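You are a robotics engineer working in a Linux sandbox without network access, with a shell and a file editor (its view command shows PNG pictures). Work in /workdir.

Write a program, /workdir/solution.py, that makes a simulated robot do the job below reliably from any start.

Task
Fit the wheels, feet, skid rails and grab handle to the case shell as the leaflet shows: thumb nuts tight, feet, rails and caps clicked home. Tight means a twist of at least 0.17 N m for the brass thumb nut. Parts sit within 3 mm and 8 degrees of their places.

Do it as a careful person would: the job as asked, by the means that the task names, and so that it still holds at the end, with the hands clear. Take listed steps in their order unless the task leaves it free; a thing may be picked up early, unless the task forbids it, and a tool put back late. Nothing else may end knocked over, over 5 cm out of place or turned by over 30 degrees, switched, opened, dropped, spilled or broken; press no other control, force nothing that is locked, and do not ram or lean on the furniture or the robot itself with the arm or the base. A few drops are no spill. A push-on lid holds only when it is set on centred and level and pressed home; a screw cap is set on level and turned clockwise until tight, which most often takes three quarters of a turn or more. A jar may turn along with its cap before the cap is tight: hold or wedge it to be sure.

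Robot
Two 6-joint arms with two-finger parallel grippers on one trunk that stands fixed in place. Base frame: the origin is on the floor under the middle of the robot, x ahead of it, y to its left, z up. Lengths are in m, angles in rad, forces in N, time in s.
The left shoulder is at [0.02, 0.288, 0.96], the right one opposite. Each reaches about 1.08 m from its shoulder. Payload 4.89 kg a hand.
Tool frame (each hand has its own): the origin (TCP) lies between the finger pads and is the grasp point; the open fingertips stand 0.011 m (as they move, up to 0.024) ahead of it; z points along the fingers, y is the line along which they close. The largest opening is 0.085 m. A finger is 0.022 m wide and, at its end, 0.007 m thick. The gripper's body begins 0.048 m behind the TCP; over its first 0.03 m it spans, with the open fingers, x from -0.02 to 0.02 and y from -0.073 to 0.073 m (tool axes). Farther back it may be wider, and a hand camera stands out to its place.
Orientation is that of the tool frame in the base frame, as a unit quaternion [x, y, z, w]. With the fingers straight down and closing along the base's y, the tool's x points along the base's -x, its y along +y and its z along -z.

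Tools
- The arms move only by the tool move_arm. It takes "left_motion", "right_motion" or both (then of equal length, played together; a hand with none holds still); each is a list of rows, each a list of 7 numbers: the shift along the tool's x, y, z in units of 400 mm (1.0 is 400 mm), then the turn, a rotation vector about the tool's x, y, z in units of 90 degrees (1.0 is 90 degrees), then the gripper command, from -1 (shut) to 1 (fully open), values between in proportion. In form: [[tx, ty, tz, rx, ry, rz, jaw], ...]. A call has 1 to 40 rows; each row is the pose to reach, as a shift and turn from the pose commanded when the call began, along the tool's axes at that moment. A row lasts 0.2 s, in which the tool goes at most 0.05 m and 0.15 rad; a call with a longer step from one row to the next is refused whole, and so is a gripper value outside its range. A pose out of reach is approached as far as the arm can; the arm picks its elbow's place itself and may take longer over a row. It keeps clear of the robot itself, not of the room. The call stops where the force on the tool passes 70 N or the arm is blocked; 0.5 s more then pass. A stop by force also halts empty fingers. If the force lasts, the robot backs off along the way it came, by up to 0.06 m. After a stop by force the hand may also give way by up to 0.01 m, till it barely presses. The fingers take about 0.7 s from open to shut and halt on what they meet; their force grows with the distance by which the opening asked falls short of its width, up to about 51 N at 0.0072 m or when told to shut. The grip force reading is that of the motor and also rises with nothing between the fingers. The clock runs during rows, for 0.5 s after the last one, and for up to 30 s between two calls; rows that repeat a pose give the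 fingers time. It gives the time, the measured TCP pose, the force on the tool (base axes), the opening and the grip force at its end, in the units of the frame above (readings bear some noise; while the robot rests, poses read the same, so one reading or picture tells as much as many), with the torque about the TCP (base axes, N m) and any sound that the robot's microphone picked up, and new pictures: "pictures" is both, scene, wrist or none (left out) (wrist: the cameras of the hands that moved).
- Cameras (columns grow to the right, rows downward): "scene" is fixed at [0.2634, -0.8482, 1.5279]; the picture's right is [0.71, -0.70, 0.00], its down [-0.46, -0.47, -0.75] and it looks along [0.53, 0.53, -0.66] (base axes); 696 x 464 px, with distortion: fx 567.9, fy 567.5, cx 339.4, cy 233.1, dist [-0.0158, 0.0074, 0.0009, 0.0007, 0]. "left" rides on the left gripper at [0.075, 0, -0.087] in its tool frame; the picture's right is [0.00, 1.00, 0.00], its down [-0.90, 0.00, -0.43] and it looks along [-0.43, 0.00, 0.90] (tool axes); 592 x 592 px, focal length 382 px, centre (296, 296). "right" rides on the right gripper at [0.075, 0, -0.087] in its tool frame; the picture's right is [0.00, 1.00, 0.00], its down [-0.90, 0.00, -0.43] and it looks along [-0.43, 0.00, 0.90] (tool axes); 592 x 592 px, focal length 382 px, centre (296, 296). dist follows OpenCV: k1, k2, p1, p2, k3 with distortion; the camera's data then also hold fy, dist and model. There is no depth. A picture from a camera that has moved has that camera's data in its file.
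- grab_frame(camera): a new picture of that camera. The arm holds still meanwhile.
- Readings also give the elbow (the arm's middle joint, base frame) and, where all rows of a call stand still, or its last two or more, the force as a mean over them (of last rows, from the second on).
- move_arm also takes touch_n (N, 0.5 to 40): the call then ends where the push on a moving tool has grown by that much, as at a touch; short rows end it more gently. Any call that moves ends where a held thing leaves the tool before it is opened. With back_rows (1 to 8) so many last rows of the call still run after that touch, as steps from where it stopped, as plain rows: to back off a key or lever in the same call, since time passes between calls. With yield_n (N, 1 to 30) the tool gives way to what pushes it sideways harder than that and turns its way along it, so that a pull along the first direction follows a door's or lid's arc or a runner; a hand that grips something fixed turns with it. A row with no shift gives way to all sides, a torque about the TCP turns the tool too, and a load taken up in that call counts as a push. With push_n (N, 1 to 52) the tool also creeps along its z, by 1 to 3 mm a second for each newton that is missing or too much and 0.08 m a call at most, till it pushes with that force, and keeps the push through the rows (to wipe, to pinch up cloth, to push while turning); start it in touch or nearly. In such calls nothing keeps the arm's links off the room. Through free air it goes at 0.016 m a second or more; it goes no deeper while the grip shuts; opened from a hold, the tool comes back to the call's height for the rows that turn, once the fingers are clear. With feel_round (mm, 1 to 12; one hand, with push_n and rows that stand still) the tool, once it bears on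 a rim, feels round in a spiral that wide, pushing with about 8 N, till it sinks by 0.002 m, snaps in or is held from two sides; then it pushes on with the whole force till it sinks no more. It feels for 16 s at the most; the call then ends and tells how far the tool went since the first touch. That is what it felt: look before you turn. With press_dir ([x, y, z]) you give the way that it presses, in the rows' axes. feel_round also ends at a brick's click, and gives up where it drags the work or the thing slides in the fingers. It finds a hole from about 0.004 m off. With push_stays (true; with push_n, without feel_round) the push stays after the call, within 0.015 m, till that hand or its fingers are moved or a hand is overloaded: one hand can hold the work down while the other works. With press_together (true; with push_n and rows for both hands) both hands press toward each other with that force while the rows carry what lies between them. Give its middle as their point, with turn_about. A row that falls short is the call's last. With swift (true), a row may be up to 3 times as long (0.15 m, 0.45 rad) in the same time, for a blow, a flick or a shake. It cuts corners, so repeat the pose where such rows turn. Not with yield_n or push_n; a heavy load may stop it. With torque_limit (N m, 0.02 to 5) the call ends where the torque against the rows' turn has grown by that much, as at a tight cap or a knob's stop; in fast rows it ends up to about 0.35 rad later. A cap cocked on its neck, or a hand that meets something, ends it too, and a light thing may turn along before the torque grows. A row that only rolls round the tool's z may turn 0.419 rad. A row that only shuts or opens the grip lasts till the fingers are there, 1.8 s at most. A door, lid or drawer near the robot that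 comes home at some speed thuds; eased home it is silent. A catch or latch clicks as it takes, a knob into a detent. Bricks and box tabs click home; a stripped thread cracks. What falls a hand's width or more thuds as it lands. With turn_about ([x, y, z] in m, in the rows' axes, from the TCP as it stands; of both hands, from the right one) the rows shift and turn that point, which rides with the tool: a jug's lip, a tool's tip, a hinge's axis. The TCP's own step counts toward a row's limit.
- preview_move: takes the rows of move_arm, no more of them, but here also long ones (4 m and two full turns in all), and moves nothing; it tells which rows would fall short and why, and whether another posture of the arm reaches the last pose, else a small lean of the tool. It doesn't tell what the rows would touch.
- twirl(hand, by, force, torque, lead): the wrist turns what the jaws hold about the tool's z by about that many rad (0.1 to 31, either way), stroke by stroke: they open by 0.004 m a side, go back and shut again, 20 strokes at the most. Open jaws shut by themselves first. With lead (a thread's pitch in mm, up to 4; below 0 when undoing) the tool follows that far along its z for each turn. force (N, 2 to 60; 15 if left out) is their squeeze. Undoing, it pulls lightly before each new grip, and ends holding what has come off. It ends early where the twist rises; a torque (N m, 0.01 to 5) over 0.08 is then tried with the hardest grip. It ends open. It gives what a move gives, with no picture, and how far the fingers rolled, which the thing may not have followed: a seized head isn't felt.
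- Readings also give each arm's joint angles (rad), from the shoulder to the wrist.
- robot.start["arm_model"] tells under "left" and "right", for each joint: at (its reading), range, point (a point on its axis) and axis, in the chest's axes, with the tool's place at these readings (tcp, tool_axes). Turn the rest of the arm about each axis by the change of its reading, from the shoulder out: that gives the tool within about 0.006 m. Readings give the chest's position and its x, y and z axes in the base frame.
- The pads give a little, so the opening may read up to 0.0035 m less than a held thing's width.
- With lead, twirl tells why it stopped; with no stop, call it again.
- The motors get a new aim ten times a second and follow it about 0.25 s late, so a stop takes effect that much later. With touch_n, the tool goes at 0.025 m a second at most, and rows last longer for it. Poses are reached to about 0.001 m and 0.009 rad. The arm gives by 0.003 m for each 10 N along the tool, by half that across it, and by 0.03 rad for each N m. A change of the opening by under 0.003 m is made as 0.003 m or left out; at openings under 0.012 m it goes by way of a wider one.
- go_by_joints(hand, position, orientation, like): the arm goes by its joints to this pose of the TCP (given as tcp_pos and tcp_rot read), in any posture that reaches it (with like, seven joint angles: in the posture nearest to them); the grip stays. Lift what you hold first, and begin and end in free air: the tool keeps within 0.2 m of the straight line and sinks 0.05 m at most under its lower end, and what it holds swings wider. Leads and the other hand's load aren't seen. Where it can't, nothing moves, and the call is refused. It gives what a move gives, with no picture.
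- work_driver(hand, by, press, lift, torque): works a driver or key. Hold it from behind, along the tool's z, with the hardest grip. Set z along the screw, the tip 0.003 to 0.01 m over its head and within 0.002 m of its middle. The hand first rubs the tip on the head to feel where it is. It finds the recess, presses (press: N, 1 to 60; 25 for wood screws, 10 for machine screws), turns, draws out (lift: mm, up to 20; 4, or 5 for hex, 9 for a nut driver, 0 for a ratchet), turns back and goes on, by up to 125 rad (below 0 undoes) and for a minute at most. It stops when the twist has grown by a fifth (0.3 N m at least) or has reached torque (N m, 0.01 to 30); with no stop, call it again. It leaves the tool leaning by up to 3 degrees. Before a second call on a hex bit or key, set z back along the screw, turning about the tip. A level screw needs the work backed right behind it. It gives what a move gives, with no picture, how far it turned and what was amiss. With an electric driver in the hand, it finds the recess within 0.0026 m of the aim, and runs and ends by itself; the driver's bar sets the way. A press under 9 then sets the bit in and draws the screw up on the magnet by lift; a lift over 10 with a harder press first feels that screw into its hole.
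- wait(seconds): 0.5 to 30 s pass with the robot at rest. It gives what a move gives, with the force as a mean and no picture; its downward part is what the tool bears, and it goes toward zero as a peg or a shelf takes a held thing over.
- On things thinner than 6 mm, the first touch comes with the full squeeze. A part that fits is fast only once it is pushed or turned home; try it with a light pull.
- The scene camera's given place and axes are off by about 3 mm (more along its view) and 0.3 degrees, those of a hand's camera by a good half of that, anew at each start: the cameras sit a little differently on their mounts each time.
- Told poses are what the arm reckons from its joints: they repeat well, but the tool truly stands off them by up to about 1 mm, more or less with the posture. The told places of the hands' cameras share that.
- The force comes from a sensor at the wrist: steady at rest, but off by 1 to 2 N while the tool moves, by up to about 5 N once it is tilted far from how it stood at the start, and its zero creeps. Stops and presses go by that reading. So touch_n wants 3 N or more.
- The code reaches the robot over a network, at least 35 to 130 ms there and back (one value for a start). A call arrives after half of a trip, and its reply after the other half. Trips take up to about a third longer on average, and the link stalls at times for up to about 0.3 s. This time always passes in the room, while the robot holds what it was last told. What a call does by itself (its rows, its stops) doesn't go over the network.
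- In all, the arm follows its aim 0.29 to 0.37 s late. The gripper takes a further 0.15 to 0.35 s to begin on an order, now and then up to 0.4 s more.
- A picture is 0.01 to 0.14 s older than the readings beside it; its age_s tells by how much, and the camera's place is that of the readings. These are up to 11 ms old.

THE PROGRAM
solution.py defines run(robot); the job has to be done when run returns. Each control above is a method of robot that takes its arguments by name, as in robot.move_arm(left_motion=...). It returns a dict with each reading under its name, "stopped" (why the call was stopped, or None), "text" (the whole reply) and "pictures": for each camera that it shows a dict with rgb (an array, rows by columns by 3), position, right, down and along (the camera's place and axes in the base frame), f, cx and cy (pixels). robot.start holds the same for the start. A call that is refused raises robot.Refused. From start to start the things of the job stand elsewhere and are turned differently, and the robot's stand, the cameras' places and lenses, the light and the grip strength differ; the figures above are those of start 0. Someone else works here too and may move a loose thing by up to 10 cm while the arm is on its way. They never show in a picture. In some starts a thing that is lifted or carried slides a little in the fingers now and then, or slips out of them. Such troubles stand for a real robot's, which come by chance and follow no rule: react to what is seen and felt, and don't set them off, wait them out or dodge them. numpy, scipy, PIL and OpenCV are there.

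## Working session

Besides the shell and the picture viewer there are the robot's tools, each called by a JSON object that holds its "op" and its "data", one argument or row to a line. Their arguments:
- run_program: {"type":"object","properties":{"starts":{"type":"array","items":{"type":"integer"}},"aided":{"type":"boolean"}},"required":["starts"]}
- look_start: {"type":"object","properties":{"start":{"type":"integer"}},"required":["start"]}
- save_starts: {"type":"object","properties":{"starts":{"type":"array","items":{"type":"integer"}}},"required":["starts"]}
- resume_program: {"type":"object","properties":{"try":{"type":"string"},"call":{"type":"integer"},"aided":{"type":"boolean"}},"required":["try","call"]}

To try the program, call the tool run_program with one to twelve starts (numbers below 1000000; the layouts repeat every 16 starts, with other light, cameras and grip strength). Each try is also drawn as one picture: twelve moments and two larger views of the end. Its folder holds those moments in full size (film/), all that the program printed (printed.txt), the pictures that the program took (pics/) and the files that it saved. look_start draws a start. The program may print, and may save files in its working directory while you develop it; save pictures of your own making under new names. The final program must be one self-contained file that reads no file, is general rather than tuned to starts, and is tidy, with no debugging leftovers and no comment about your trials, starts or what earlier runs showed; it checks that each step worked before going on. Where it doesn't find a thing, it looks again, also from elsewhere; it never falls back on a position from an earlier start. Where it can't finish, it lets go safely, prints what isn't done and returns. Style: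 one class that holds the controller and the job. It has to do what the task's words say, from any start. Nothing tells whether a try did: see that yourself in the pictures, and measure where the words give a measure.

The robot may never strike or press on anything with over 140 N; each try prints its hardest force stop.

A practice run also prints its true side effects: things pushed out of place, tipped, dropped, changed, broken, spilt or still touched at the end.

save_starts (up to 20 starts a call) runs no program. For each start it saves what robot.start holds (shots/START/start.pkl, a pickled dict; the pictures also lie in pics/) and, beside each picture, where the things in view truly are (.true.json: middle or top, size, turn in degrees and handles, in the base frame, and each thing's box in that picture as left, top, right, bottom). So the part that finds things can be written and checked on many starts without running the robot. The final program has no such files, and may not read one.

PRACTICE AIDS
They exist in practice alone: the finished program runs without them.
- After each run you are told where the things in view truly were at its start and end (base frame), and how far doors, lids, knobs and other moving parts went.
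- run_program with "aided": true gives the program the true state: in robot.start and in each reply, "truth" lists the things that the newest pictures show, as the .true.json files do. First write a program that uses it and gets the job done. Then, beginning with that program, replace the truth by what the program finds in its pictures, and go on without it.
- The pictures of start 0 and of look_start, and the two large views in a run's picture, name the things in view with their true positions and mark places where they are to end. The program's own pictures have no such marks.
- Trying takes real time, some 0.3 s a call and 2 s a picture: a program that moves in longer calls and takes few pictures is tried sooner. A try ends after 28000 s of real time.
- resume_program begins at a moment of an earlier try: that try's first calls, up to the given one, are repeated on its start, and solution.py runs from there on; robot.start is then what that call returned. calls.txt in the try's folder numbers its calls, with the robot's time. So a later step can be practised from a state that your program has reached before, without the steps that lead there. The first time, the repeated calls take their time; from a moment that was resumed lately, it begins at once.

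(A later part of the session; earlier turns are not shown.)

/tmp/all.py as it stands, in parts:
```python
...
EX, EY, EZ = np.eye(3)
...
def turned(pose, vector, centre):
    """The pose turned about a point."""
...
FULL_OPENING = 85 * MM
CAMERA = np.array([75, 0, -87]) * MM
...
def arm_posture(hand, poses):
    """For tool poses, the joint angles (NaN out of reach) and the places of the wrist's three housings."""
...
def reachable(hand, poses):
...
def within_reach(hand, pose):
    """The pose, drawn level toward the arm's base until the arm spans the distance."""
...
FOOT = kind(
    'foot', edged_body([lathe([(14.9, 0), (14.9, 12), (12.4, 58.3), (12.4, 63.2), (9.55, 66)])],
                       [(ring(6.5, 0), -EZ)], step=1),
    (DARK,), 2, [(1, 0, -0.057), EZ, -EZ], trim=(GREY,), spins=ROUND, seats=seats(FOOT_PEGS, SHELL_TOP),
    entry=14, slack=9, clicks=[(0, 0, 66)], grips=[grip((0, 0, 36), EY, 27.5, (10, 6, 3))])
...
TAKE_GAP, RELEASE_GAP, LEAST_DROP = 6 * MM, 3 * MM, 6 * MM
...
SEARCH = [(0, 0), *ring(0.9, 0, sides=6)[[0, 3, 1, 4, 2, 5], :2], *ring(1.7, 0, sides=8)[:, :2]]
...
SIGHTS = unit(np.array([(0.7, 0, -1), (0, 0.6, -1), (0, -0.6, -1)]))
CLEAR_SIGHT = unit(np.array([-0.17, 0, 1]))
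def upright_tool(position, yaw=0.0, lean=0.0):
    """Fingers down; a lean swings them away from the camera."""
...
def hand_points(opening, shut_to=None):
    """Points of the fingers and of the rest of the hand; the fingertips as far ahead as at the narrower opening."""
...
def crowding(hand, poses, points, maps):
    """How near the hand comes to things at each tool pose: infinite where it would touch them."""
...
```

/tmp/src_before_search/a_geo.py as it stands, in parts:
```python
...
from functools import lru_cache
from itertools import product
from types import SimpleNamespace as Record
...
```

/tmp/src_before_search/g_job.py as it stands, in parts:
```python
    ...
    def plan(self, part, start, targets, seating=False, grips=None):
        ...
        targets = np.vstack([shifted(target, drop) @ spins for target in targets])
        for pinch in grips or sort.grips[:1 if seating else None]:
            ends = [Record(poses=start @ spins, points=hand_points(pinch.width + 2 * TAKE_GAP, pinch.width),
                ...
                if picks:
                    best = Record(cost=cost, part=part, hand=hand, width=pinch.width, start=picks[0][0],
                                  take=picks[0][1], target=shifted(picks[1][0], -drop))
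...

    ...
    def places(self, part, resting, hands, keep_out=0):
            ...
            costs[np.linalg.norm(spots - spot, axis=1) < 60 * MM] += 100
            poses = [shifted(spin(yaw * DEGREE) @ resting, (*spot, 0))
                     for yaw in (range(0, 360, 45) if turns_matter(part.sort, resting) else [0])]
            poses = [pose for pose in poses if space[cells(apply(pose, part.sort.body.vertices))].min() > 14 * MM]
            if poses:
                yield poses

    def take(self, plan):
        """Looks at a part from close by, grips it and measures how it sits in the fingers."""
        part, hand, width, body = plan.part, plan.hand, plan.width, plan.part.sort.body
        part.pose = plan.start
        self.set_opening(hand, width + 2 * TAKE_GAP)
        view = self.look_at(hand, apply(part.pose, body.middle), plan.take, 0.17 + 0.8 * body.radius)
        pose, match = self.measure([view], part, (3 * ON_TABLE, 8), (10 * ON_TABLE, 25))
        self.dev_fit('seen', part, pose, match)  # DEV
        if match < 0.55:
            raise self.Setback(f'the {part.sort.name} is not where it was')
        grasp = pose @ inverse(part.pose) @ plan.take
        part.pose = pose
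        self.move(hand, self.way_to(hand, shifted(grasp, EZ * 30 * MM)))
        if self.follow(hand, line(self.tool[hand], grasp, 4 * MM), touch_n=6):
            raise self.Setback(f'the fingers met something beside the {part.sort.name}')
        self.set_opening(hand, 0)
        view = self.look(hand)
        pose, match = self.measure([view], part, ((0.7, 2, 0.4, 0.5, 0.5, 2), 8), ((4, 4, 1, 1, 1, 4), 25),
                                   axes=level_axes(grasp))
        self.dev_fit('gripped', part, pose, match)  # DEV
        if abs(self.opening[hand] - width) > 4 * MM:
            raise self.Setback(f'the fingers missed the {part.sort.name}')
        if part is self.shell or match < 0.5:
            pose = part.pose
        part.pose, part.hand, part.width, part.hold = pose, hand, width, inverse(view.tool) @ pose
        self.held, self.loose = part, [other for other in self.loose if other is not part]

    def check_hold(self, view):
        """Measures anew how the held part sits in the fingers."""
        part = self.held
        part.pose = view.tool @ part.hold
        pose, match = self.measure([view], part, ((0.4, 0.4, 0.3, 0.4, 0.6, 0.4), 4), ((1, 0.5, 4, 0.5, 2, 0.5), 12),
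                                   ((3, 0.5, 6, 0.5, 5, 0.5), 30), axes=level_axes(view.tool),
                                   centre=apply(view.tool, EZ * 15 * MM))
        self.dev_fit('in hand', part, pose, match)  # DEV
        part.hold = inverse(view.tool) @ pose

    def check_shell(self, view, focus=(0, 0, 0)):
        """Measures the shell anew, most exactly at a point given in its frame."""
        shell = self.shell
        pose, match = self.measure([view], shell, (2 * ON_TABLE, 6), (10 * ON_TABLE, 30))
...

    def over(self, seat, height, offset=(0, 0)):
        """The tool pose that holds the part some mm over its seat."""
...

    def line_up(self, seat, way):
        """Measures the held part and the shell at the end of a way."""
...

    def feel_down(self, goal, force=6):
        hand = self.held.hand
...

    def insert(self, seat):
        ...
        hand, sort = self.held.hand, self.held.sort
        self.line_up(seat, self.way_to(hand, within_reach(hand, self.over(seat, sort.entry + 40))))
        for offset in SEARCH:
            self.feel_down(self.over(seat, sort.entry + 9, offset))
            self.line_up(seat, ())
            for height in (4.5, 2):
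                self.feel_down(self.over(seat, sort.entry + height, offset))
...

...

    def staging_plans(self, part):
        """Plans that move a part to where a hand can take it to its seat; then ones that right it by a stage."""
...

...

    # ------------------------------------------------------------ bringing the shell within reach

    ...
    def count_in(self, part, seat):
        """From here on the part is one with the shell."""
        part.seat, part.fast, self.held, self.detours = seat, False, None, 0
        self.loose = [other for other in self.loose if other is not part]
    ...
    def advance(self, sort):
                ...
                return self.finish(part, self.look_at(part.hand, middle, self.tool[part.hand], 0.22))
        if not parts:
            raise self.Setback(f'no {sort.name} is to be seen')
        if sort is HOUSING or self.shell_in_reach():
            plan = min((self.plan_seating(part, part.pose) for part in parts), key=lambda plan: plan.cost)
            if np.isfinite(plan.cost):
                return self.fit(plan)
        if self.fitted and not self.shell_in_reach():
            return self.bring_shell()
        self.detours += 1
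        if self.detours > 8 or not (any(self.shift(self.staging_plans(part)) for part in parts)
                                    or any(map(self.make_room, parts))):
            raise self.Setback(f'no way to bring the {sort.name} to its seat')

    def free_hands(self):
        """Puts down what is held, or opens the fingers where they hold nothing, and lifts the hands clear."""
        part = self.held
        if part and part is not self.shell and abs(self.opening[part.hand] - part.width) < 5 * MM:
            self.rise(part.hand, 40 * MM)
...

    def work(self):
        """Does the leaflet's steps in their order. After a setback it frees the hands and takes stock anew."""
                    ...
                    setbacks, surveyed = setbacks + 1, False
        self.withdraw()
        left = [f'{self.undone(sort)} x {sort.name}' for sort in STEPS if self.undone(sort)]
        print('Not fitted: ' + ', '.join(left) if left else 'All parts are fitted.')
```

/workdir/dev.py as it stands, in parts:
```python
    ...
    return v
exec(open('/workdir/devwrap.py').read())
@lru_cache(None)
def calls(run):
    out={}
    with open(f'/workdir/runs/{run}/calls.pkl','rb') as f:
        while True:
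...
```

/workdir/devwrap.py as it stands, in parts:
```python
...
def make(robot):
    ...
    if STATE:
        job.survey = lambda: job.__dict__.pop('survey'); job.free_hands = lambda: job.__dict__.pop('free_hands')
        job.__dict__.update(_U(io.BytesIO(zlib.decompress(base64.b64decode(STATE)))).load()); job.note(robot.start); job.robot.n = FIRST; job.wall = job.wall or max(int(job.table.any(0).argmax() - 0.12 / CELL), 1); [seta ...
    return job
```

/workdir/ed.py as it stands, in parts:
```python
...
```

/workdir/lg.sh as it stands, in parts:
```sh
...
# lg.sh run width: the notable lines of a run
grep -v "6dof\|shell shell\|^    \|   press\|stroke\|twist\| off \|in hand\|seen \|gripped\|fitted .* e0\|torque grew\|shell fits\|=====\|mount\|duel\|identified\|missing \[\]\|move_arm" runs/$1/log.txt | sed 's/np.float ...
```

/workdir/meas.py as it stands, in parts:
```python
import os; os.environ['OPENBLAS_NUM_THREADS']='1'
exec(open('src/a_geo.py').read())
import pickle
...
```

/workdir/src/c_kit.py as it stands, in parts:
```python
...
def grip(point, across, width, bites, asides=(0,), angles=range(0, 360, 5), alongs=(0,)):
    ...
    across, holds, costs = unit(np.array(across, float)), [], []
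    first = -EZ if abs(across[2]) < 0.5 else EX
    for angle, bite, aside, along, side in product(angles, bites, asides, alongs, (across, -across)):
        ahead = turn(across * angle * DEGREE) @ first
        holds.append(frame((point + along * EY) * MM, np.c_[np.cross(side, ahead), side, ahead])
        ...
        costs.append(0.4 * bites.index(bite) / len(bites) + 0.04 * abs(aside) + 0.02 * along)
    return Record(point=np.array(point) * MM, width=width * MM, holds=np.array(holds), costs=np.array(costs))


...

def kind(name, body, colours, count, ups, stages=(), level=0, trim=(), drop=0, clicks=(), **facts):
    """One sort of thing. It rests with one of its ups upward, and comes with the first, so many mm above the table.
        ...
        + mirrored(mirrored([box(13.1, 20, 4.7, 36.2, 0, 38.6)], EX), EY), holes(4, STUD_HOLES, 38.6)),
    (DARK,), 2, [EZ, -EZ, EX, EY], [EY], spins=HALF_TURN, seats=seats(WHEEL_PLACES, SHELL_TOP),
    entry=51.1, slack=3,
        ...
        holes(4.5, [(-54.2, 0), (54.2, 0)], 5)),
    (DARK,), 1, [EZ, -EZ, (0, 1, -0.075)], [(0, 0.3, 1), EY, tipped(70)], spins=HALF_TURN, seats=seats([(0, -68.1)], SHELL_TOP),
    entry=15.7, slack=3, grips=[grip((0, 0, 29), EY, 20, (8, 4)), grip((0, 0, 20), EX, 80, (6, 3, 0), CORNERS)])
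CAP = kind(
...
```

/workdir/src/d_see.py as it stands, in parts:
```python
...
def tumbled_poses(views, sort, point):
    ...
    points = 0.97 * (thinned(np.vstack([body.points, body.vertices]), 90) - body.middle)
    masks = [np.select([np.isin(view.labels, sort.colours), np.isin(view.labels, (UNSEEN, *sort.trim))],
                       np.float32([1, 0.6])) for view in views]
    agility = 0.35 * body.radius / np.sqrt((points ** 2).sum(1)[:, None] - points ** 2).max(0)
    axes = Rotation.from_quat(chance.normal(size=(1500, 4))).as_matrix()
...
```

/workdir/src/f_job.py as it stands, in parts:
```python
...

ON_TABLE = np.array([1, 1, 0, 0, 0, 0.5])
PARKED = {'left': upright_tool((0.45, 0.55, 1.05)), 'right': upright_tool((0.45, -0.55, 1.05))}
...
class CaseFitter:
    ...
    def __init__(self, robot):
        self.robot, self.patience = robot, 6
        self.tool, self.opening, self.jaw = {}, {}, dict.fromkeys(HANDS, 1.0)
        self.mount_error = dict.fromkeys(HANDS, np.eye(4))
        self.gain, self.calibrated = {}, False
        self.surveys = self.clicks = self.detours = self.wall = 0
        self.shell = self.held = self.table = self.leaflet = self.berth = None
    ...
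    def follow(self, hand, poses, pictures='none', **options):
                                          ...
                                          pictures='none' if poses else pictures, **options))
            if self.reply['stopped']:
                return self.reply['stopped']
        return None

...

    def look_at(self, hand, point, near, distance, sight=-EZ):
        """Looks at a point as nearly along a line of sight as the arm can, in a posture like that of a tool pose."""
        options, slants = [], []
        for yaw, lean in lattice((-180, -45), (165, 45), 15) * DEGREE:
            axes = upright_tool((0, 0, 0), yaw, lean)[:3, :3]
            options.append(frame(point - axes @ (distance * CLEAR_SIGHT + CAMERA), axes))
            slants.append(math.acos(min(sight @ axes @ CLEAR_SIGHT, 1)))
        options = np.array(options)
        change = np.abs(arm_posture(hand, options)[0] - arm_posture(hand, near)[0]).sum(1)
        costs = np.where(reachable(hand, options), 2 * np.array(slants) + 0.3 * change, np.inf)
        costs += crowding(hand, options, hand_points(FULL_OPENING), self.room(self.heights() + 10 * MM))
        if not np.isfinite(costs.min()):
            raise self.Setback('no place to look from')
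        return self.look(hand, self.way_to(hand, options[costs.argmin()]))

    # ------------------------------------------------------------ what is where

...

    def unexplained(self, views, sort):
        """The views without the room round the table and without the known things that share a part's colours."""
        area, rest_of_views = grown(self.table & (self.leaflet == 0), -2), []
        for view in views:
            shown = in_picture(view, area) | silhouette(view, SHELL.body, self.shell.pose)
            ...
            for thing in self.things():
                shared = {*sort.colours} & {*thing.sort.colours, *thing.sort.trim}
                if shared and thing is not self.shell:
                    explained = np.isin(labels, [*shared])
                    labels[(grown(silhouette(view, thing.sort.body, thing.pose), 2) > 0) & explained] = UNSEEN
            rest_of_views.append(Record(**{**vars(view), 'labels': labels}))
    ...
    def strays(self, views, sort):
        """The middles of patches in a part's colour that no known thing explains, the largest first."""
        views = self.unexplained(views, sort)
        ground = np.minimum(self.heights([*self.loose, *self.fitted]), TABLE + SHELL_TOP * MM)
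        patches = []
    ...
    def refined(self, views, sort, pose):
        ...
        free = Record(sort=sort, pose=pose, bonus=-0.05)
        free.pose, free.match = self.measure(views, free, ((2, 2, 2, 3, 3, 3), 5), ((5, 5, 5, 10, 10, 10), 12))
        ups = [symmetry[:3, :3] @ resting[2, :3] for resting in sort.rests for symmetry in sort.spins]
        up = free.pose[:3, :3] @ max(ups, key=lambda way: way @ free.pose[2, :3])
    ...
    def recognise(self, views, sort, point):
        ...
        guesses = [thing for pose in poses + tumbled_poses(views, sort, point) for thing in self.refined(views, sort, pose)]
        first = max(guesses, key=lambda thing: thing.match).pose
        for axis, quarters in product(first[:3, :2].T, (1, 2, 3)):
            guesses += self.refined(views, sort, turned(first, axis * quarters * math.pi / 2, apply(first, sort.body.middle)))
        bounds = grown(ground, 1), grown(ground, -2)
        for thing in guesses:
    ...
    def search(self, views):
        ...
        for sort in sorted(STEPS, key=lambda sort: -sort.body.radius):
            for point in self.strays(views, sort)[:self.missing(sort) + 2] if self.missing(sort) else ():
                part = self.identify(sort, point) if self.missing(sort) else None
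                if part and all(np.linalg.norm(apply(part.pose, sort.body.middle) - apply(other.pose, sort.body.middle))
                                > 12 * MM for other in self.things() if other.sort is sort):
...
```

```bash
cd /workdir && cat > t.py <<'E'
from ed import *
# ---- grips
sub('src/c_kit.py','''    first = -EZ if abs(across[2]) < 0.5 else EX
''','''    first = -EZ if abs(across[2]) < 0.5 else EX
    first = unit(first - across * (first @ across))
''')
sub('src/c_kit.py','''    return Record(point=np.array(point) * MM, width=width * MM, holds=np.array(holds), costs=np.array(costs))
''','''    return Record(point=np.array(point) * MM, width=width * MM, least=(width - 4) * MM, holds=np.array(holds),
                  costs=np.array(costs))


def rough_grips(body, pose):
    """Level pinches across the outline of a thing as it lies. The thing may turn in the fingers as they shut."""
    grips = []
    for yaw in range(0, 180, 10):
        across = pose[:3, :3].T @ turn(EZ * yaw * DEGREE)[0]
        spread = (body.vertices - body.middle) @ across
        middle = body.middle + across * (spread.max() + spread.min()) / 2
        grips.append((middle / MM, across, np.ptp(spread) / MM))
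    grips = [grip(*facts, (8, 4, 0, -4), (0, -8, 8)) for facts in sorted(grips, key=lambda facts: facts[2])[:3]]
    return [Record(**{**vars(pinch), 'least': 3 * MM}) for pinch in grips if pinch.width < FULL_OPENING - 8 * MM]
''')
# ---- follow, look_at
sub('src/f_job.py','''            if self.reply['stopped']:
                return self.reply['stopped']
''','''            if 'left the tool' in (self.reply['stopped'] or ''):
                raise self.Setback(f'a part slipped from the {hand} hand')
            if self.reply['stopped']:
                return self.reply['stopped']
''')
between('src/f_job.py','    def look_at(','    # ------------------------------------------------------------ what is where','''    def look_at(self, hand, point, near, distance, sight=-EZ):
        """Looks at a point as nearly along a line of sight as the arm can, in a posture like that of a tool pose, and
        from farther off only if it has to."""
        attitudes = np.array([upright_tool((0, 0, 0), *angles) for angles in lattice((-180, -45), (165, 45), 15) * DEGREE])
        slants = np.arccos(np.minimum(sight @ attitudes[:, :3, :3] @ CLEAR_SIGHT, 1))
        maps = self.room(self.heights() + 10 * MM)
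        for further in np.arange(5) * 0.07:
            options = shifted(attitudes, point - attitudes[:, :3, :3] @ ((distance + further) * CLEAR_SIGHT + CAMERA))
            change = np.abs(arm_posture(hand, options)[0] - arm_posture(hand, near)[0]).sum(1)
            costs = np.where(reachable(hand, options), 2 * slants + 0.3 * change, np.inf)
            costs += crowding(hand, options, hand_points(FULL_OPENING), maps)
            if np.isfinite(costs.min()):
                return self.look(hand, self.way_to(hand, options[costs.argmin()]))
        raise self.Setback('no place to look from')

''')
sub('src/f_job.py','''        self.robot, self.patience = robot, 6
''','''        self.robot = robot
''')
sub('src/f_job.py','self.surveys = self.clicks = self.detours = self.wall = 0','self.surveys = self.clicks = self.wall = 0')
sub('src/f_job.py','''            for point in self.strays(views, sort)[:self.missing(sort) + 2] if self.missing(sort) else ():
                part = self.identify(sort, point) if self.missing(sort) else None
''','''            points = self.strays(views, sort) if self.missing(sort) else []
            points = [point for point in points if stretch(nearest_hand(point), point) < 1.15][:self.missing(sort) + 2]
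            for point in points:
                part = self.identify(sort, point) if self.missing(sort) else None
''')
# ---- plan/take
sub('src/g_job.py','''        for pinch in grips or sort.grips[:1 if seating else None]:''','''        for pinch in sort.grips[:1 if seating else None] if grips is None else grips:''')
sub('src/g_job.py','''hand=hand, width=pinch.width, start=picks[0][0],''','''hand=hand, pinch=pinch, start=picks[0][0],''')
between('src/g_job.py','    def take(','    def over(','''    def take(self, plan):
        """Looks at a part from close by and again just before the fingers reach it, grips it and measures how it sits
        in the fingers."""
        part, hand, width, body = plan.part, plan.hand, plan.pinch.width, plan.part.sort.body
        part.pose, views = plan.start, []
        self.set_opening(hand, width + 2 * TAKE_GAP)
        for sight in (-EZ, *SIGHTS[1:]):
            views.append(self.look_at(hand, apply(part.pose, body.middle), plan.take, 0.17 + 0.8 * body.radius, sight))
            pose, match = self.measure(views, part, (3 * ON_TABLE, 8), (10 * ON_TABLE, 25))
            self.dev_fit('seen', part, pose, match)  # DEV
            if match > 0.55:
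                break
        else:
            raise self.Setback(f'the {part.sort.name} is not where it was')
        grasp = pose @ inverse(part.pose) @ plan.take
        part.pose = pose
        view = self.look(hand, self.way_to(hand, shifted(grasp, EZ * 30 * MM)))
        pose, match = self.measure([view], part, (ON_TABLE, 6))
        self.dev_fit('near', part, pose, match)  # DEV
        if part is not self.shell and match < 0.4:
            raise self.Setback(f'the {part.sort.name} has moved')
        if self.follow(hand, line(self.tool[hand], grasp, 4 * MM), touch_n=6):
            raise self.Setback(f'the fingers met something beside the {part.sort.name}')
        self.set_opening(hand, 0)
        view = self.look(hand)
        pose, match = self.measure([view], part, ((0.7, 2, 0.4, 0.5, 0.5, 2), 8), ((4, 4, 1, 1, 1, 4), 25),
                                   axes=level_axes(grasp))
        self.dev_fit('gripped', part, pose, match)  # DEV
        if not plan.pinch.least < self.opening[hand] < width + 4 * MM:
            raise self.Setback(f'the fingers missed the {part.sort.name}')
        if part is self.shell or match < 0.5:
            pose = part.pose
        part.pose, part.hand, part.width, part.hold = pose, hand, width, inverse(view.tool) @ pose
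        self.held, self.loose = part, [other for other in self.loose if other is not part]

    def holds(self):
        return self.held is not None and self.opening[self.held.hand] > 3 * MM

    def check_hold(self, view):
        """Measures anew how the held part sits in the fingers."""
        part = self.held
        if not self.holds():
            raise self.Setback(f'the {part.sort.name} is no longer in the fingers')
        part.pose = view.tool @ part.hold
        pose, match = self.measure([view], part, ((0.4, 0.4, 0.3, 0.4, 0.6, 0.4), 4), ((1, 0.5, 4, 0.5, 2, 0.5), 12),
                                   ((3, 0.5, 6, 0.5, 5, 0.5), 30), axes=level_axes(view.tool),
                                   centre=apply(view.tool, EZ * 15 * MM))
        self.dev_fit('in hand', part, pose, match)  # DEV
        part.hold = inverse(view.tool) @ pose

    def track_shell(self, view, focus):
        """Measures the shell anew, most exactly at a point given in its frame. Tells whether the view shows it."""
        shell = self.shell
        pose, match = self.measure([view], shell, (2 * ON_TABLE, 6), (10 * ON_TABLE, 30))
        self.dev_fit('shell', shell, pose, match)  # DEV
        if match > 0.68:
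            pose = fit_pose([view], SHELL.body, pose, (1, 1, 1, 0.1, 0.1, 0.3), self.screens(shell), spread=2.5)[0]
            level = spin(heading(pose))
            shell.pose = shifted(level, (*(apply(pose, focus) - apply(level, focus))[:2], TABLE))
        return match > 0.68

    def check_shell(self, view, focus=(0, 0, 0)):
        """Measures the shell in a view or, if that shows too little of it, in a look from above."""
        if not self.track_shell(view, focus):
            middle = apply(self.shell.pose, np.array(focus) * 0.7)
            if not self.track_shell(self.look_at(view.hand, middle, view.tool, 0.33), focus):
                raise self.Setback('the shell is not where it was')
            self.move(view.hand, self.way_to(view.hand, view.tool))

''')
between('src/g_job.py','    def line_up(','    def feel_down','')
sub('src/g_job.py','''        self.line_up(seat, self.way_to(hand, within_reach(hand, self.over(seat, sort.entry + 40))))
        for offset in SEARCH:
            self.feel_down(self.over(seat, sort.entry + 9, offset))
            self.line_up(seat, ())
''','''        mouth = seat[:3, 3] + EZ * sort.entry * MM
        view = self.look(hand, self.way_to(hand, within_reach(hand, self.over(seat, sort.entry + 40))))
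        self.check_hold(view)
        self.check_shell(view, mouth)
        for offset in SEARCH:
            self.feel_down(self.over(seat, sort.entry + 9, offset))
            view = self.look(hand)
            self.check_hold(view)
            self.track_shell(view, mouth)
''')
between('src/g_job.py','    def staging_plans(','    # ------------------------------------------------------------ bringing','''    def leads_on(self, part, pose):
        """Whether a part that was set down in this pose could be seated next, or righted by a further stage."""
        sort = part.sort
        if same_way_up(sort, sort.comes, pose):
            return np.isfinite(self.plan_seating(part, pose).cost)
        if not same_way_up(sort, nearest_rest(sort, pose), pose):
            return True
        return any(np.isfinite(self.plan(part, pose, yawed(sort, stage, pose[:2, 3])).cost)
                   for stage in stages_to(sort, pose)[:-1])

    def staging_plans(self, part):
        """Plans that set a part down where a hand can take it on toward its seat, as far righted as can be."""
        seat = self.shell.pose @ self.free_seats(part.sort)[0]
        for stage in stages_to(part.sort, part.pose):
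            upright = same_way_up(part.sort, stage, part.sort.comes)
            hands = {nearest_hand(pose[:3, 3]) for pose in (part.pose, seat if upright else part.pose)}
            for poses in self.places(part, stage, hands):
                if np.isfinite(self.plan(part, part.pose, poses).cost):
                    poses = [pose for pose in poses if self.leads_on(part, pose)]
                    if poses:
                        yield self.plan(part, part.pose, poses)

    def moving_plans(self, part, keep_out=0):
        """Plans that move a part to a roomy place: with the same side up, or else gripped anyhow as it leans."""
        sort, hands = part.sort, [nearest_hand(part.pose[:3, 3])]
        resting = nearest_rest(sort, part.pose)
        for poses in self.places(part, resting, hands, keep_out):
            yield self.plan(part, part.pose, poses)
        if not same_way_up(sort, resting, part.pose):
            grips = rough_grips(sort.body, part.pose)
            for poses in self.places(part, rest(sort.body, part.pose[2, :3]), hands, keep_out):
                yield self.plan(part, part.pose, poses, grips=grips)

    def astray(self, part):
        """Whether a part leans on something or lies on the shell."""
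        on_shell = footprint(SHELL.body, self.shell.pose)[cells(apply(part.pose, part.sort.body.middle))]
        return on_shell or not same_way_up(part.sort, nearest_rest(part.sort, part.pose), part.pose)

    def clearing_plans(self, part):
        """Plans that take a part off what it lies on, or move its neighbours away, but not from under it."""
        if self.astray(part):
            yield from self.moving_plans(part)
        own = footprint(part.sort.body, part.pose)
        distances, top = cv2.distanceTransform(1 - own, cv2.DIST_L2, 5) * CELL, part.pose[2, 3]
        gaps = [distances[footprint(other.sort.body, other.pose) > 0].min() for other in self.loose]
        for gap, other in sorted(zip(gaps, self.loose), key=lambda pair: pair[0]):
            if other is not part and gap < 70 * MM and not (gap == 0 and self.astray(part) and other.pose[2, 3] < top):
                yield from self.moving_plans(other, distances < 90 * MM)

''')
sub('src/g_job.py','''            poses = [shifted(spin(yaw * DEGREE) @ resting, (*spot, 0))
                     for yaw in (range(0, 360, 45) if turns_matter(part.sort, resting) else [0])]
            poses = [pose for pose in poses if space[cells(apply(pose, part.sort.body.vertices))].min() > 14 * MM]
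''','''            poses = [pose for pose in yawed(part.sort, resting, spot)
                     if space[cells(apply(pose, part.sort.body.vertices))].min() > 14 * MM]
''')
sub('src/c_kit.py','def kind(name','''def nearest_rest(sort, pose):
    return max(sort.rests, key=lambda way: max((pose @ symmetry)[2, :3] @ way[2, :3] for symmetry in sort.spins))


def stages_to(sort, pose):
    """The ways to set a thing down, from its first way to the one in which it lies or will come to rest."""
    resting = nearest_rest(sort, pose)
    return [*takewhile(lambda stage: not same_way_up(sort, stage, resting), sort.stages), resting]


def yawed(sort, resting, spot):
    """The poses of a thing that rests in one way at a spot, turned all round."""
    return [shifted(spin(yaw * DEGREE) @ resting, (*spot, 0))
            for yaw in (range(0, 360, 45) if turns_matter(sort, resting) else [0])]


def kind(name''')
sub('src/a_geo.py','from itertools import product','from itertools import product, takewhile')
sub('src/g_job.py','''        part.seat, part.fast, self.held, self.detours = seat, False, None, 0''','''        part.seat, part.fast, self.held = seat, False, None''')
between('src/g_job.py','        if not parts:\n','    def free_hands','''        if not parts:
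            raise self.Setback(f'no {sort.name} is to be seen')
        astray = [part for part in parts if self.astray(part)]
        if sort is HOUSING or self.shell_in_reach():
            plan = min((self.plan_seating(part, part.pose) for part in astray or parts), key=lambda plan: plan.cost)
            if np.isfinite(plan.cost):
                return self.fit(plan)
        if self.fitted and not astray and not self.shell_in_reach():
            return self.bring_shell()
        if not any(self.shift(plans(part)) for plans in (self.staging_plans, self.clearing_plans) for part in astray or parts):
            raise self.Setback(f'no way to bring the {sort.name} to its seat')

''')
sub('src/g_job.py','''        if part and part is not self.shell and abs(self.opening[part.hand] - part.width) < 5 * MM:''','''        if self.holds() and part is not self.shell:''')
between('src/g_job.py','    def work(self)','        self.withdraw()\n        left','''    def do_step(self, sort):
        """Fits all parts of a sort, and tells whether it could. After a setback it frees the hands and takes stock."""
        for _ in range(PATIENCE):
            try:
                if self.in_doubt:
                    self.free_hands()
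                    self.survey()
                    self.in_doubt = False
                    self.dev_save('survey')  # DEV
                self.advance(sort)
            except (self.Setback, self.robot.Refused) as setback:
                print(f'Setback: {setback}')
                self.in_doubt = True
            if not self.undone(sort):
                return True
        return False

    def work(self):
        """Does the leaflet's steps in their order, as far as it gets."""
        for sort in STEPS:
            if self.undone(sort) and not self.do_step(sort):
                break
''')
sub('src/f_job.py','self.gain, self.calibrated = {}, False','self.gain, self.calibrated, self.in_doubt = {}, False, True')
sub('src/f_job.py','ON_TABLE = np.array','PATIENCE = 24\nON_TABLE = np.array')
sub('devwrap.py',"""        job.survey = lambda: job.__dict__.pop('survey'); job.free_hands = lambda: job.__dict__.pop('free_hands')
""","")
sub('devwrap.py',"job.__dict__.setdefault('clicks', 0)","job.__dict__.setdefault('clicks', 0); job.in_doubt = False")
E
python t.py; cat > t2.py <<'E'
from dev import *
import io,contextlib
for d in sorted(glob.glob('/workdir/runs/02[0-3]*'))+sorted(glob.glob('/workdir/runs/01*')):
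    R=os.path.basename(d)
    if not os.path.exists(d+'/calls.pkl') or not glob.glob(d+'/state_1[2-7].z'): continue
    try:
        J=load(R); J.dev=lambda *a:None; J.dev_things=lambda:None; J.search=lambda v:None; t=time.time(); J.survey()
    except BaseException as e: print(R,'ERR',repr(e)[:80]); continue
    print(R,f'{time.time()-t:.0f}s',[(s.name,J.missing(s)) for s in STEPS if J.missing(s)],'min',min((round(p.match,2),p.sort.name) for p in J.loose),'nuts',[round(p.match,2) for p in J.loose if p.sort is NUT])
E
python t2.py 2>&1 | sed 's/np.float64//g'
```

```text
022_start32 12s [] min ((0.72), 'handle') nuts [(0.93), (0.91), (0.89), (0.91)]
022_start33 15s [] min ((0.78), 'handle') nuts [(0.91), (0.88), (0.91), (0.9)]
022_start34 14s [] min ((0.78), 'rail') nuts [(0.9), (0.89), (0.9), (0.92)]
023_start33 16s [] min ((0.78), 'handle') nuts [(0.91), (0.91), (0.9), (0.87)]
023_start36 15s [] min ((0.7), 'handle') nuts [(0.92), (0.88), (0.82), (0.88)]
023_start37 16s [] min ((0.8), 'handle') nuts [(0.9), (0.89), (0.93), (0.92)]
023_start39 15s [] min ((0.81), 'housing') nuts [(0.88), (0.92), (0.92), (0.93)]
023_start41 16s [('foot', 1)] min ((0.77), 'handle') nuts [(0.91), (0.91), (0.91), (0.91)]
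023_start42 15s [] min ((0.61), 'rail') nuts [(0.94), (0.93), (0.91), (0.92)]
023_start45 15s [('foot', 1)] min ((0.77), 'handle') nuts [(0.89), (0.92), (0.94), (0.93)]
023_start47 14s [] min ((0.77), 'handle') nuts [(0.9), (0.92), (0.93), (0.93)]
010_start19 14s [] min ((0.77), 'handle') nuts [(0.92), (0.92), (0.92), (0.93)]
```

```bash
cd /workdir && cat > t2.py <<'E'
from dev import *
ims=[]
for R in ('023_start41','023_start45'):
    J=load(R); J.dev=lambda *a:None; J.dev_things=lambda:None; 
    def s(V): J.V=V
    J.search=s; J.survey()
    J.strays(J.V,FOOT); print(*[f'{a}{(p*1000).round().astype(int)}' for a,p in J.patches[:6]])
    print([(round(t.match,2),(t.pose[:2,3]*1000).round()) for t in J.candidates if t.sort is FOOT and t.match>0.3])
    p=J.patches[0][1]; U=J.unexplained(J.V,FOOT); row=[]
    for v in U:
        w=project(v,p)
        if (w>50).all() and (w<542).all():
            x,y=w.astype(int); a=v.rgb[y-50:y+50,x-50:x+50]; b=PAL[v.labels[y-50:y+50,x-50:x+50]]
            row.append(cv2.resize(np.hstack([a,b]),None,fx=1.5,fy=1.5,interpolation=cv2.INTER_NEAREST))
    ims+=(row+[np.zeros_like(row[0])]*4)[:4]
sheet(ims,4)
E
python t2.py 2>&1 | sed 's/np.float64//g'
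```

```text
249[ 635 -136  748] 89[711 309 762] 2[1003  334  748] 2[886 331 762] 2[995 246 762] 1[642 140 748]
[((0.9), array([ 906., -430.])), ((0.68), array([ 849., -461.])), ((0.4), array([667., 112.])), ((0.41), array([671.,  47.])), ((0.44), array([ 616., -130.])), ((0.39), array([ 679., -148.])), ((0.31), array([670.,  71.])), ((0.39), array([649., 185.])), ((0.31), array([668., 121.]))]
541[1080 -133  748] 336[1040 -150  788] 165[816 246 748] 54[901 -58 788] 50[789 162 748] 23[1054  -78  788]
[((0.5), array([ 711., -376.])), ((0.51), array([ 713., -443.])), ((0.68), array([ 729., -151.])), ((0.92), array([ 674., -185.])), ((0.49), array([ 695., -323.])), ((0.51), array([ 708., -388.])), ((0.46), array([ 705., -350.])), ((0.48), array([ 712., -416.])), ((0.36), array([ 709., -404.])), ((0.36), array([ 722., -469.]))]
```

View /workdir/v/a.png

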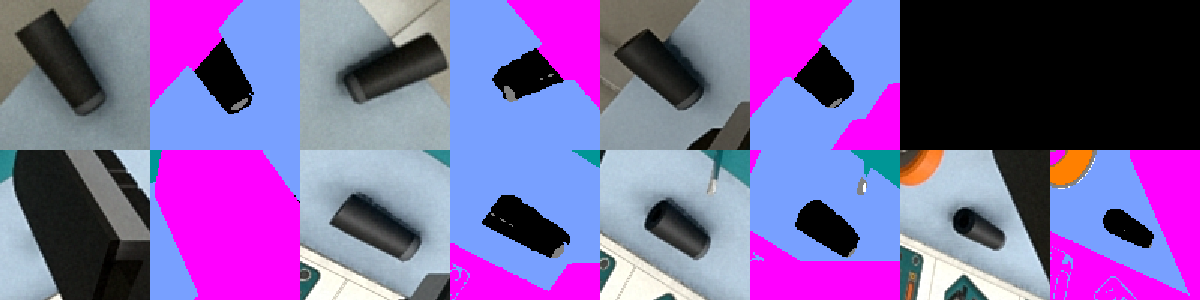

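```bash
cd /workdir && cat > t.py <<'E'
from ed import *
sub('src/f_job.py','''    def unexplained(self, views, sort):
        """The views without the room round the table and without the known things that share a part's colours."""
        area, rest_of_views = grown(self.table & (self.leaflet == 0), -2), []
''','''    def unexplained(self, views, sort, margin=25):
        """The views without the known things that share a part's colours, and without the room beyond a margin of so
        many cells round the table."""
        area, rest_of_views = grown(self.table & (self.leaflet == 0), margin), []
''')
sub('src/f_job.py','''        views = self.unexplained(views, sort)
        ground = np.minimum''','''        views = self.unexplained(views, sort, -2)
        ground = np.minimum''')
E
python t.py; cat > t2.py <<'E'
from idt import *
def show(p): return f'{p.part.sort.name} {p.hand} cost {p.cost:.2f} w{p.pinch.width*1000:.0f} up {p.start[2,:3].round(2)} -> {p.target[2,:3].round(2)} at {p.target[:2,3].round(2)} tool z {p.take[:3,2].round(2)} skew {p.take[2,1]:.2f}'
for a in sys.argv[1:]:
    R,n='023_start'+a.split('/')[0],int(a.split('/')[1])
    J,V,sort,point=event(R,n); J.dev=J.dev_fit=lambda *a:None
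    part=J.recognise(J.unexplained(V,sort),sort,point); J.loose.append(part)
    J.fitted=[p for p in J.fitted if p.sort is not sort][:] + [p for p in J.fitted if p.sort is sort][:sort.count-1]
    t=time.time(); p=J.plan_seating(part,part.pose); print(a,sort.name,'astray',J.astray(part),'seat',p.cost,f'{time.time()-t:.1f}s')
    for f in (J.staging_plans,J.clearing_plans):
        t=time.time(); p=next((p for p in f(part) if np.isfinite(p.cost)),None); print('    ',f.__name__,p and show(p),f'{time.time()-t:.1f}s')
        if p: break
E
python t2.py 37/35 37/258 45/42 41/126 36/136 47/37 47/114 41/228 47/256 36/968 37/184 39/94 36/45 39/89
```

```text
37/35 housing astray True seat inf 0.1s
     staging_plans None 1.3s
     clearing_plans housing left cost 0.39 w66 up [-0.86 -0.04  0.51] -> [-0.86 -0.04  0.51] at [0.74 0.24] tool z [ 0.06 -0.03 -1.  ] skew -0.00 0.8s
37/258 housing astray True seat inf 0.0s
     staging_plans None 1.0s
     clearing_plans housing left cost 0.00 w66 up [-0.75 -0.    0.66] -> [-0.75 -0.    0.66] at [0.73 0.19] tool z [-0.01  0.   -1.  ] skew -0.00 0.6s
45/42 housing astray True seat inf 0.1s
     staging_plans None 0.8s
     clearing_plans housing left cost 0.20 w63 up [0.28 0.3  0.91] -> [0.28 0.3  0.91] at [0.82 0.5 ] tool z [-0.01 -0.   -1.  ] skew 0.00 1.3s
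41/126 housing astray False seat 3.0318538719211103 0.1s
     staging_plans housing left cost 2.86 w40 up [-0. -1. -0.] -> [0. 0. 1.] at [0.73 0.32] tool z [-0.54 -0.54 -0.64] skew 0.00 0.5s
36/136 housing astray True seat inf 0.1s
     staging_plans housing right cost 1.42 w40 up [-0.31  0.   -0.95] -> [ 0.  0. -1.] at [ 0.7  -0.62] tool z [ 0.31  0.04 -0.95] skew 0.31 2.8sTraceback (most recent call last):
  File "/workdir/t2.py", line 8, in <module>
    t=time.time(); p=J.plan_seating(part,part.pose); print(a,sort.name,'astray',J.astray(part),'seat',p.cost,f'{time.time()-t:.1f}s')
                                         ^^^^^^^^^
AttributeError: 'NoneType' object has no attribute 'pose'
```

```bash
cd /workdir && cat > t.py <<'E'
from idt import *
J,V,sort,point=event('023_start47',37)
U=J.unexplained(V,sort)
ps=tumbled_poses(U,sort,point)
for p in ps: print(p[2,:3].round(2),(apply(p,sort.body.middle)*1000).round(),[round(t.match,2) for t in J.refined(U,sort,p)])
sheet([PAL[v.labels] for v in U]+[overlay(v,[(sort.body,ps[0])],scale=1,crop=False) for v in U],3,scale=0.6)
E
python t.py | sed 's/np.float64//g'
```

```text
[-0.14  0.43  0.89] [722.  -6. 792.] [(0.34)]
[ 0.08  0.04 -1.  ] [720.  -5. 801.] [(0.41), (0.41)]
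[-0.99 -0.15  0.09] [720.  -7. 792.] [(0.49)]
[-0.16  0.08  0.98] [720.  -5. 798.] [(0.51)]
[ 0.16 -0.66  0.73] [719.  -2. 799.] [(0.33)]
[0.53 0.03 0.85] [721.  -3. 801.] [(0.49)]
[ 0.25 -0.78  0.57] [715.   2. 803.] [(0.3)]
[ 0.12 -0.25 -0.96] [721.  -5. 794.] [(0.38)]
```

View /workdir/v/a.png

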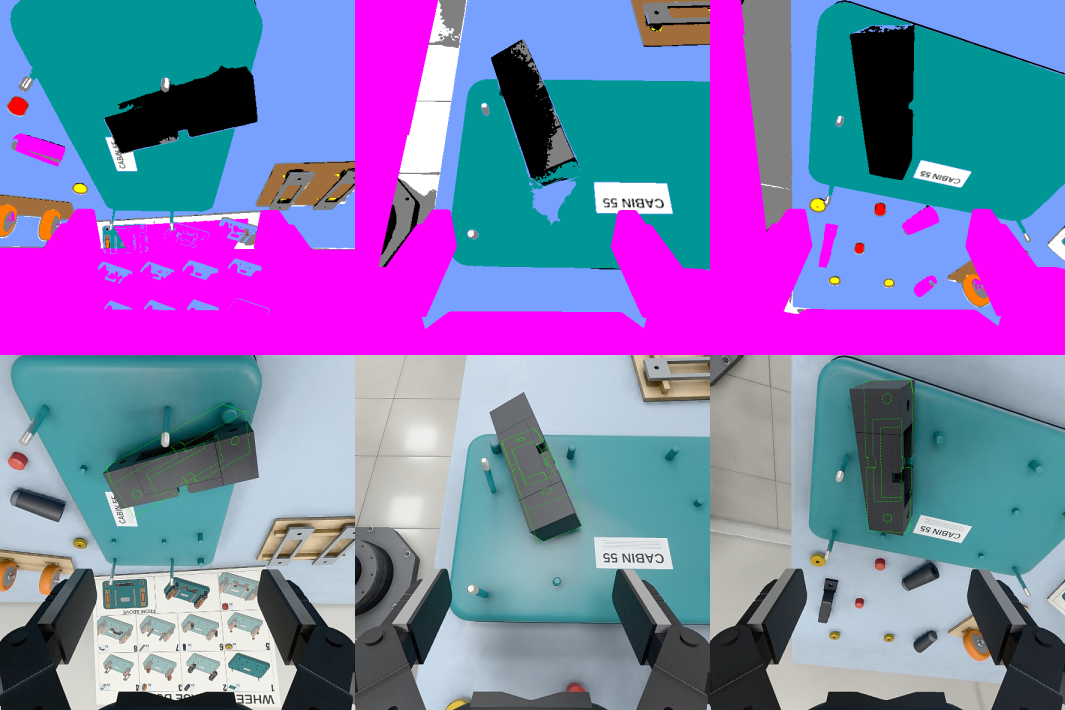

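```bash
cd /workdir && cat > t.py <<'E'
from ed import *
sub('src/c_kit.py','''    (DARK,), 2, [EZ, -EZ, EX, EY], [EY], spins=HALF_TURN''','''    (DARK,), 2, [EZ, -EZ, EX, EY], [EY], trim=(GREY,), spins=HALF_TURN''')
sub('src/c_kit.py','''[(0, 0.3, 1), EY, tipped(70)], spins=HALF_TURN, seats=seats([(0, -68.1)], SHELL_TOP),
    entry=15.7, slack=3, grips=''','''[(0, 0.3, 1), EY, tipped(70)], trim=(GREY,), spins=HALF_TURN,
    seats=seats([(0, -68.1)], SHELL_TOP), entry=15.7, slack=3,
    grips=''')
sub('src/f_job.py','''                shared = {*sort.colours} & {*thing.sort.colours, *thing.sort.trim}
                if shared and thing is not self.shell:
                    explained = np.isin(labels, [*shared])
''','''                if {*sort.colours} & {*thing.sort.colours}:
                    explained = np.isin(labels, thing.sort.colours)
''')
sub('src/d_see.py','''    masks = [np.select([np.isin(view.labels, sort.colours), np.isin(view.labels, (UNSEEN, *sort.trim))],
                       np.float32([1, 0.6])) for view in views]
''','''    masks = [np.select([np.isin(view.labels, labels) for labels in (sort.colours, sort.trim, UNSEEN)],
                       np.float32([1, 0.85, 0.6])) for view in views]
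''')
sub('src/f_job.py','''((2, 2, 2, 3, 3, 3), 5), ((5, 5, 5, 10, 10, 10), 12))
''','''((2, 2, 2, 3, 3, 3), 5), ((5, 5, 5, 10, 10, 10), 12),
                                             ((8, 8, 10, 20, 20, 20), 25))
''')
sub('src/f_job.py','''        first = max(guesses, key=lambda thing: thing.match).pose
        for axis, quarters in product(first[:3, :2].T, (1, 2, 3)):
            guesses += self.refined(views, sort, turned(first, axis * quarters * math.pi / 2, apply(first, sort.body.middle)))
''','''        for _ in range(2):
            first = max(guesses, key=lambda thing: thing.match).pose
            for vector in [np.zeros(3), *(axis * k * math.pi / 2 for axis in first[:3, :2].T for k in (1, 2, 3))]:
                guesses += self.refined(views, sort, turned(first, vector, apply(first, sort.body.middle)))
''')
E
python t.py;  python idt.py 023 37/35 37/258 45/42 45/59 41/126 41/144 36/136 47/37 47/114 47/133 39/124 41/228 33/49 47/50 41/262 42/34 36/250 36/181 36/193 41/93 36/322 | cut -c1-130
```

```text
37 35 housing [0.81 0.17 0.76] => 0.67/0.62 [0.86 0.04 0.51] | 0.64/0.59[-0.9 0. -0.5] 0.64/0.59[-0.9 0. -0.5]
37 258 housing [0.8 0.17 0.76] => 0.70/0.65 [-0.75 -0. 0.66] | 0.69/0.64[-0.8 0. -0.7] 0.69/0.64[ 0.8 -0. -0.7]
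45 42 housing [0.91 0.15 0.76] => 0.73/0.68 [0.28 0.3 0.91] | 0.73/0.68[-0.3 0.3 -0.9] 0.72/0.67[-0.3 0.3 -0.9]
45 59 housing [0.89 0.15 0.79] => 0.74/0.69 [0.27 0.3 0.91] | 0.74/0.69[ 0.3 -0.3 -0.9] 0.74/0.69[-0.3 0.3 -0.9]
41 126 housing [0.73 0.37 0.81] => 0.79/0.79 [-0. -1. -0.] | 0.26/0.26[ 1. -0. 0.] 0.25/0.25[1. 0. 0.]
41 144 housing [0.73 0.36 0.79] => 0.73/0.73 [ 0. -1. 0.] | 0.27/0.27[1. 0. 0.] 0.26/0.26[ 1. -0. 0.]
36 136 housing [ 0.74 -0.47 0.75] => 0.76/0.71 [ 0.31 -0. -0.95] | 0.73/0.68[0.3 0. 0.9] 0.73/0.68[0.3 0. 0.9]
47 37 housing [ 0.72 -0.01 0.81] => 0.82/0.77 [0.94 0.01 0.33] | 0.78/0.73[-0.9 0. -0.3] 0.78/0.73[ 0.9 -0. -0.3]
47 114 housing [0.72 0.16 0.81] => 0.81/0.81 [1. 0. 0.] | 0.57/0.59[0. 0. 1.] 0.59/0.59[-0. 0. -1.]
47 133 rail [0.66 0.29 0.75] => 0.82/0.76 [-0.07 -0.01 1. ] | 0.81/0.51[-1. -0. -0.1] 0.81/0.51[ 1. 0. -0.1]
39 124 housing [0.82 0.3 0.81] => 0.76/0.76 [-0. 1. -0.] | 0.31/0.31[1. 0. 0.] 0.31/0.31[ 1. 0. -0.]
41 228 wheel [ 0.99 -0.46 0.75] => 0.76/0.71 [0.03 0.01 1. ] | 0.45/0.39[ 0.3 -0.1 1. ] 0.44/0.38[1. 0. 0.]
33 49 housing [0.77 0.21 0.76] => 0.84/0.86 [-0. -0. 1.] | 0.82/0.82[ 0. -0. -1.] 0.82/0.82[ 0. -0. -1.]
47 50 housing [0.71 0.16 0.76] => 0.76/0.78 [-0. 0. 1.] | 0.72/0.72[ 0. 0. -1.] 0.72/0.72[ 0. 0. -1.]
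41 262 housing [0.77 0.41 0.76] => 0.71/0.71 [ 0. -0. -1.] | 0.69/0.71[0. 0. 1.] 0.69/0.71[-0. -0. 1.]
42 34 housing [0.83 0.11 0.79] => 0.86/0.88 [-0. 0. 1.] | 0.84/0.84[-0. -0. -1.] 0.84/0.84[ 0. 0. -1.]
36 250 housing [ 0.72 -0.45 0.76] => 0.87/0.87 [-0. 0. -1.] | 0.83/0.85[-0. -0. 1.] 0.83/0.85[ 0. -0. 1.]
36 181 cap [ 0.82 -0.38 0.75] => 0.81/0.83 [ 0. -0. 1.] | 0.77/0.75[ 0. -0. -1.] 0.77/0.75[ 0. -0. -1.]
36 193 foot [ 0.84 -0.48 0.75] => 0.76/0.78 [ 1. 0. -0.06] | 0.62/0.45[1. 0.1 0.2] 0.62/0.45[-1. -0.1 0.2]
41 93 thumb nut [ 0.76 -0.26 0.75] => 0.87/0.89 [ 0. -0. 1.] | 0.78/0.72[-0. -0. -1.] 0.77/0.72[-0. 0. -1.]
36 322 keeper [0.74 0.19 0.74] => 0.86/0.88 [ 0. -0. 1.] | 0.64/0.56[-0.3 0. -1. ] 0.51/0.40[-0.7 -0. 0.7]
```

```bash
cd /workdir && sed -i 's/for yaw in range(0, 180, 10):\n        across/X/' src/c_kit.py && python - <<'E'
from ed import *
sub('src/c_kit.py','for yaw in range(0, 180, 10):','for yaw in range(0, 180, 5):')
E
python t2.py 45/42 47/37 47/114 41/228 47/256 36/968 37/184 39/94 36/45 39/89 36/250 2>&1 | cut -c1-190
```

```text
45/42 housing astray True seat inf 0.2s
     staging_plans None 0.9s
     clearing_plans housing left cost 0.20 w63 up [0.28 0.3  0.91] -> [0.28 0.3  0.91] at [0.82 0.5 ] tool z [-0.01 -0.   -1.  ] skew -0.00 1.3s
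47/37 housing astray 1 seat inf 0.0s
     staging_plans housing right cost 2.13 w39 up [0.94 0.01 0.33] -> [1. 0. 0.] at [ 0.78 -0.61] tool z [ 0.26  0.26 -0.93] skew 0.33 3.7s
47/114 housing astray 1 seat inf 0.1s
     staging_plans housing left cost 3.47 w39 up [-1. -0.  0.] -> [0. 1. 0.] at [0.89 0.45] tool z [-0.64 -0.42 -0.64] skew -0.00 1.2s
41/228 wheel astray True seat inf 0.2s
     staging_plans wheel right cost 2.86 w64 up [ 0.02 -0.02 -1.  ] -> [1. 0. 0.] at [ 0.7  -0.58] tool z [ 0.33  0.54 -0.78] skew -0.02 1.1s
47/256 wheel astray False seat inf 0.1s
     staging_plans wheel right cost 2.90 w64 up [ 0.26 -0.15 -0.95] -> [1. 0. 0.] at [ 0.82 -0.58] tool z [-0.12  0.42 -0.9 ] skew -0.15 1.0s
36/968 handle astray 1 seat inf 0.2s
     staging_plans handle right cost 2.55 w80 up [-0.   -1.   -0.07] -> [ 0.   -0.29  0.96] at [ 0.82 -0.59] tool z [-0.55 -0.1  -0.83] skew 0.00 0.7s
37/184 thumb nut astray False seat inf 0.1s
     staging_plans thumb nut right cost 0.57 w24 up [-0. -0. -1.] -> [-0.  0. -1.] at [ 0.71 -0.51] tool z [ 0. -0. -1.] skew -0.00 13.2s
39/94 thumb nut astray False seat 0.11250060151756174 0.1s
     staging_plans thumb nut right cost 0.11 w24 up [0. 0. 1.] -> [0. 0. 1.] at [ 0.71 -0.59] tool z [-0. -0. -1.] skew -0.00 0.4s
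36/45 housing astray False seat inf 0.0s
     staging_plans housing left cost 2.84 w39 up [1. 0. 0.] -> [0. 1. 0.] at [ 0.67 -0.05] tool z [ 0.09 -0.64 -0.77] skew -0.00 1.2s
39/89 housing astray False seat inf 0.1s
     staging_plans housing left cost 2.89 w39 up [-1.  0. -0.] -> [0. 1. 0.] at [0.83 0.26] tool z [ 0.48  0.31 -0.82] skew -0.00 1.2s
36/250 housing astray False seat inf 0.1s
     staging_plans housing right cost 2.84 w40 up [ 0. -0. -1.] -> [0. 1. 0.] at [ 0.71 -0.41] tool z [-0.2   0.74 -0.64] skew 0.00 1.0s
```

```bash
cd /workdir && python build.py
```

```text
1939 lines
```

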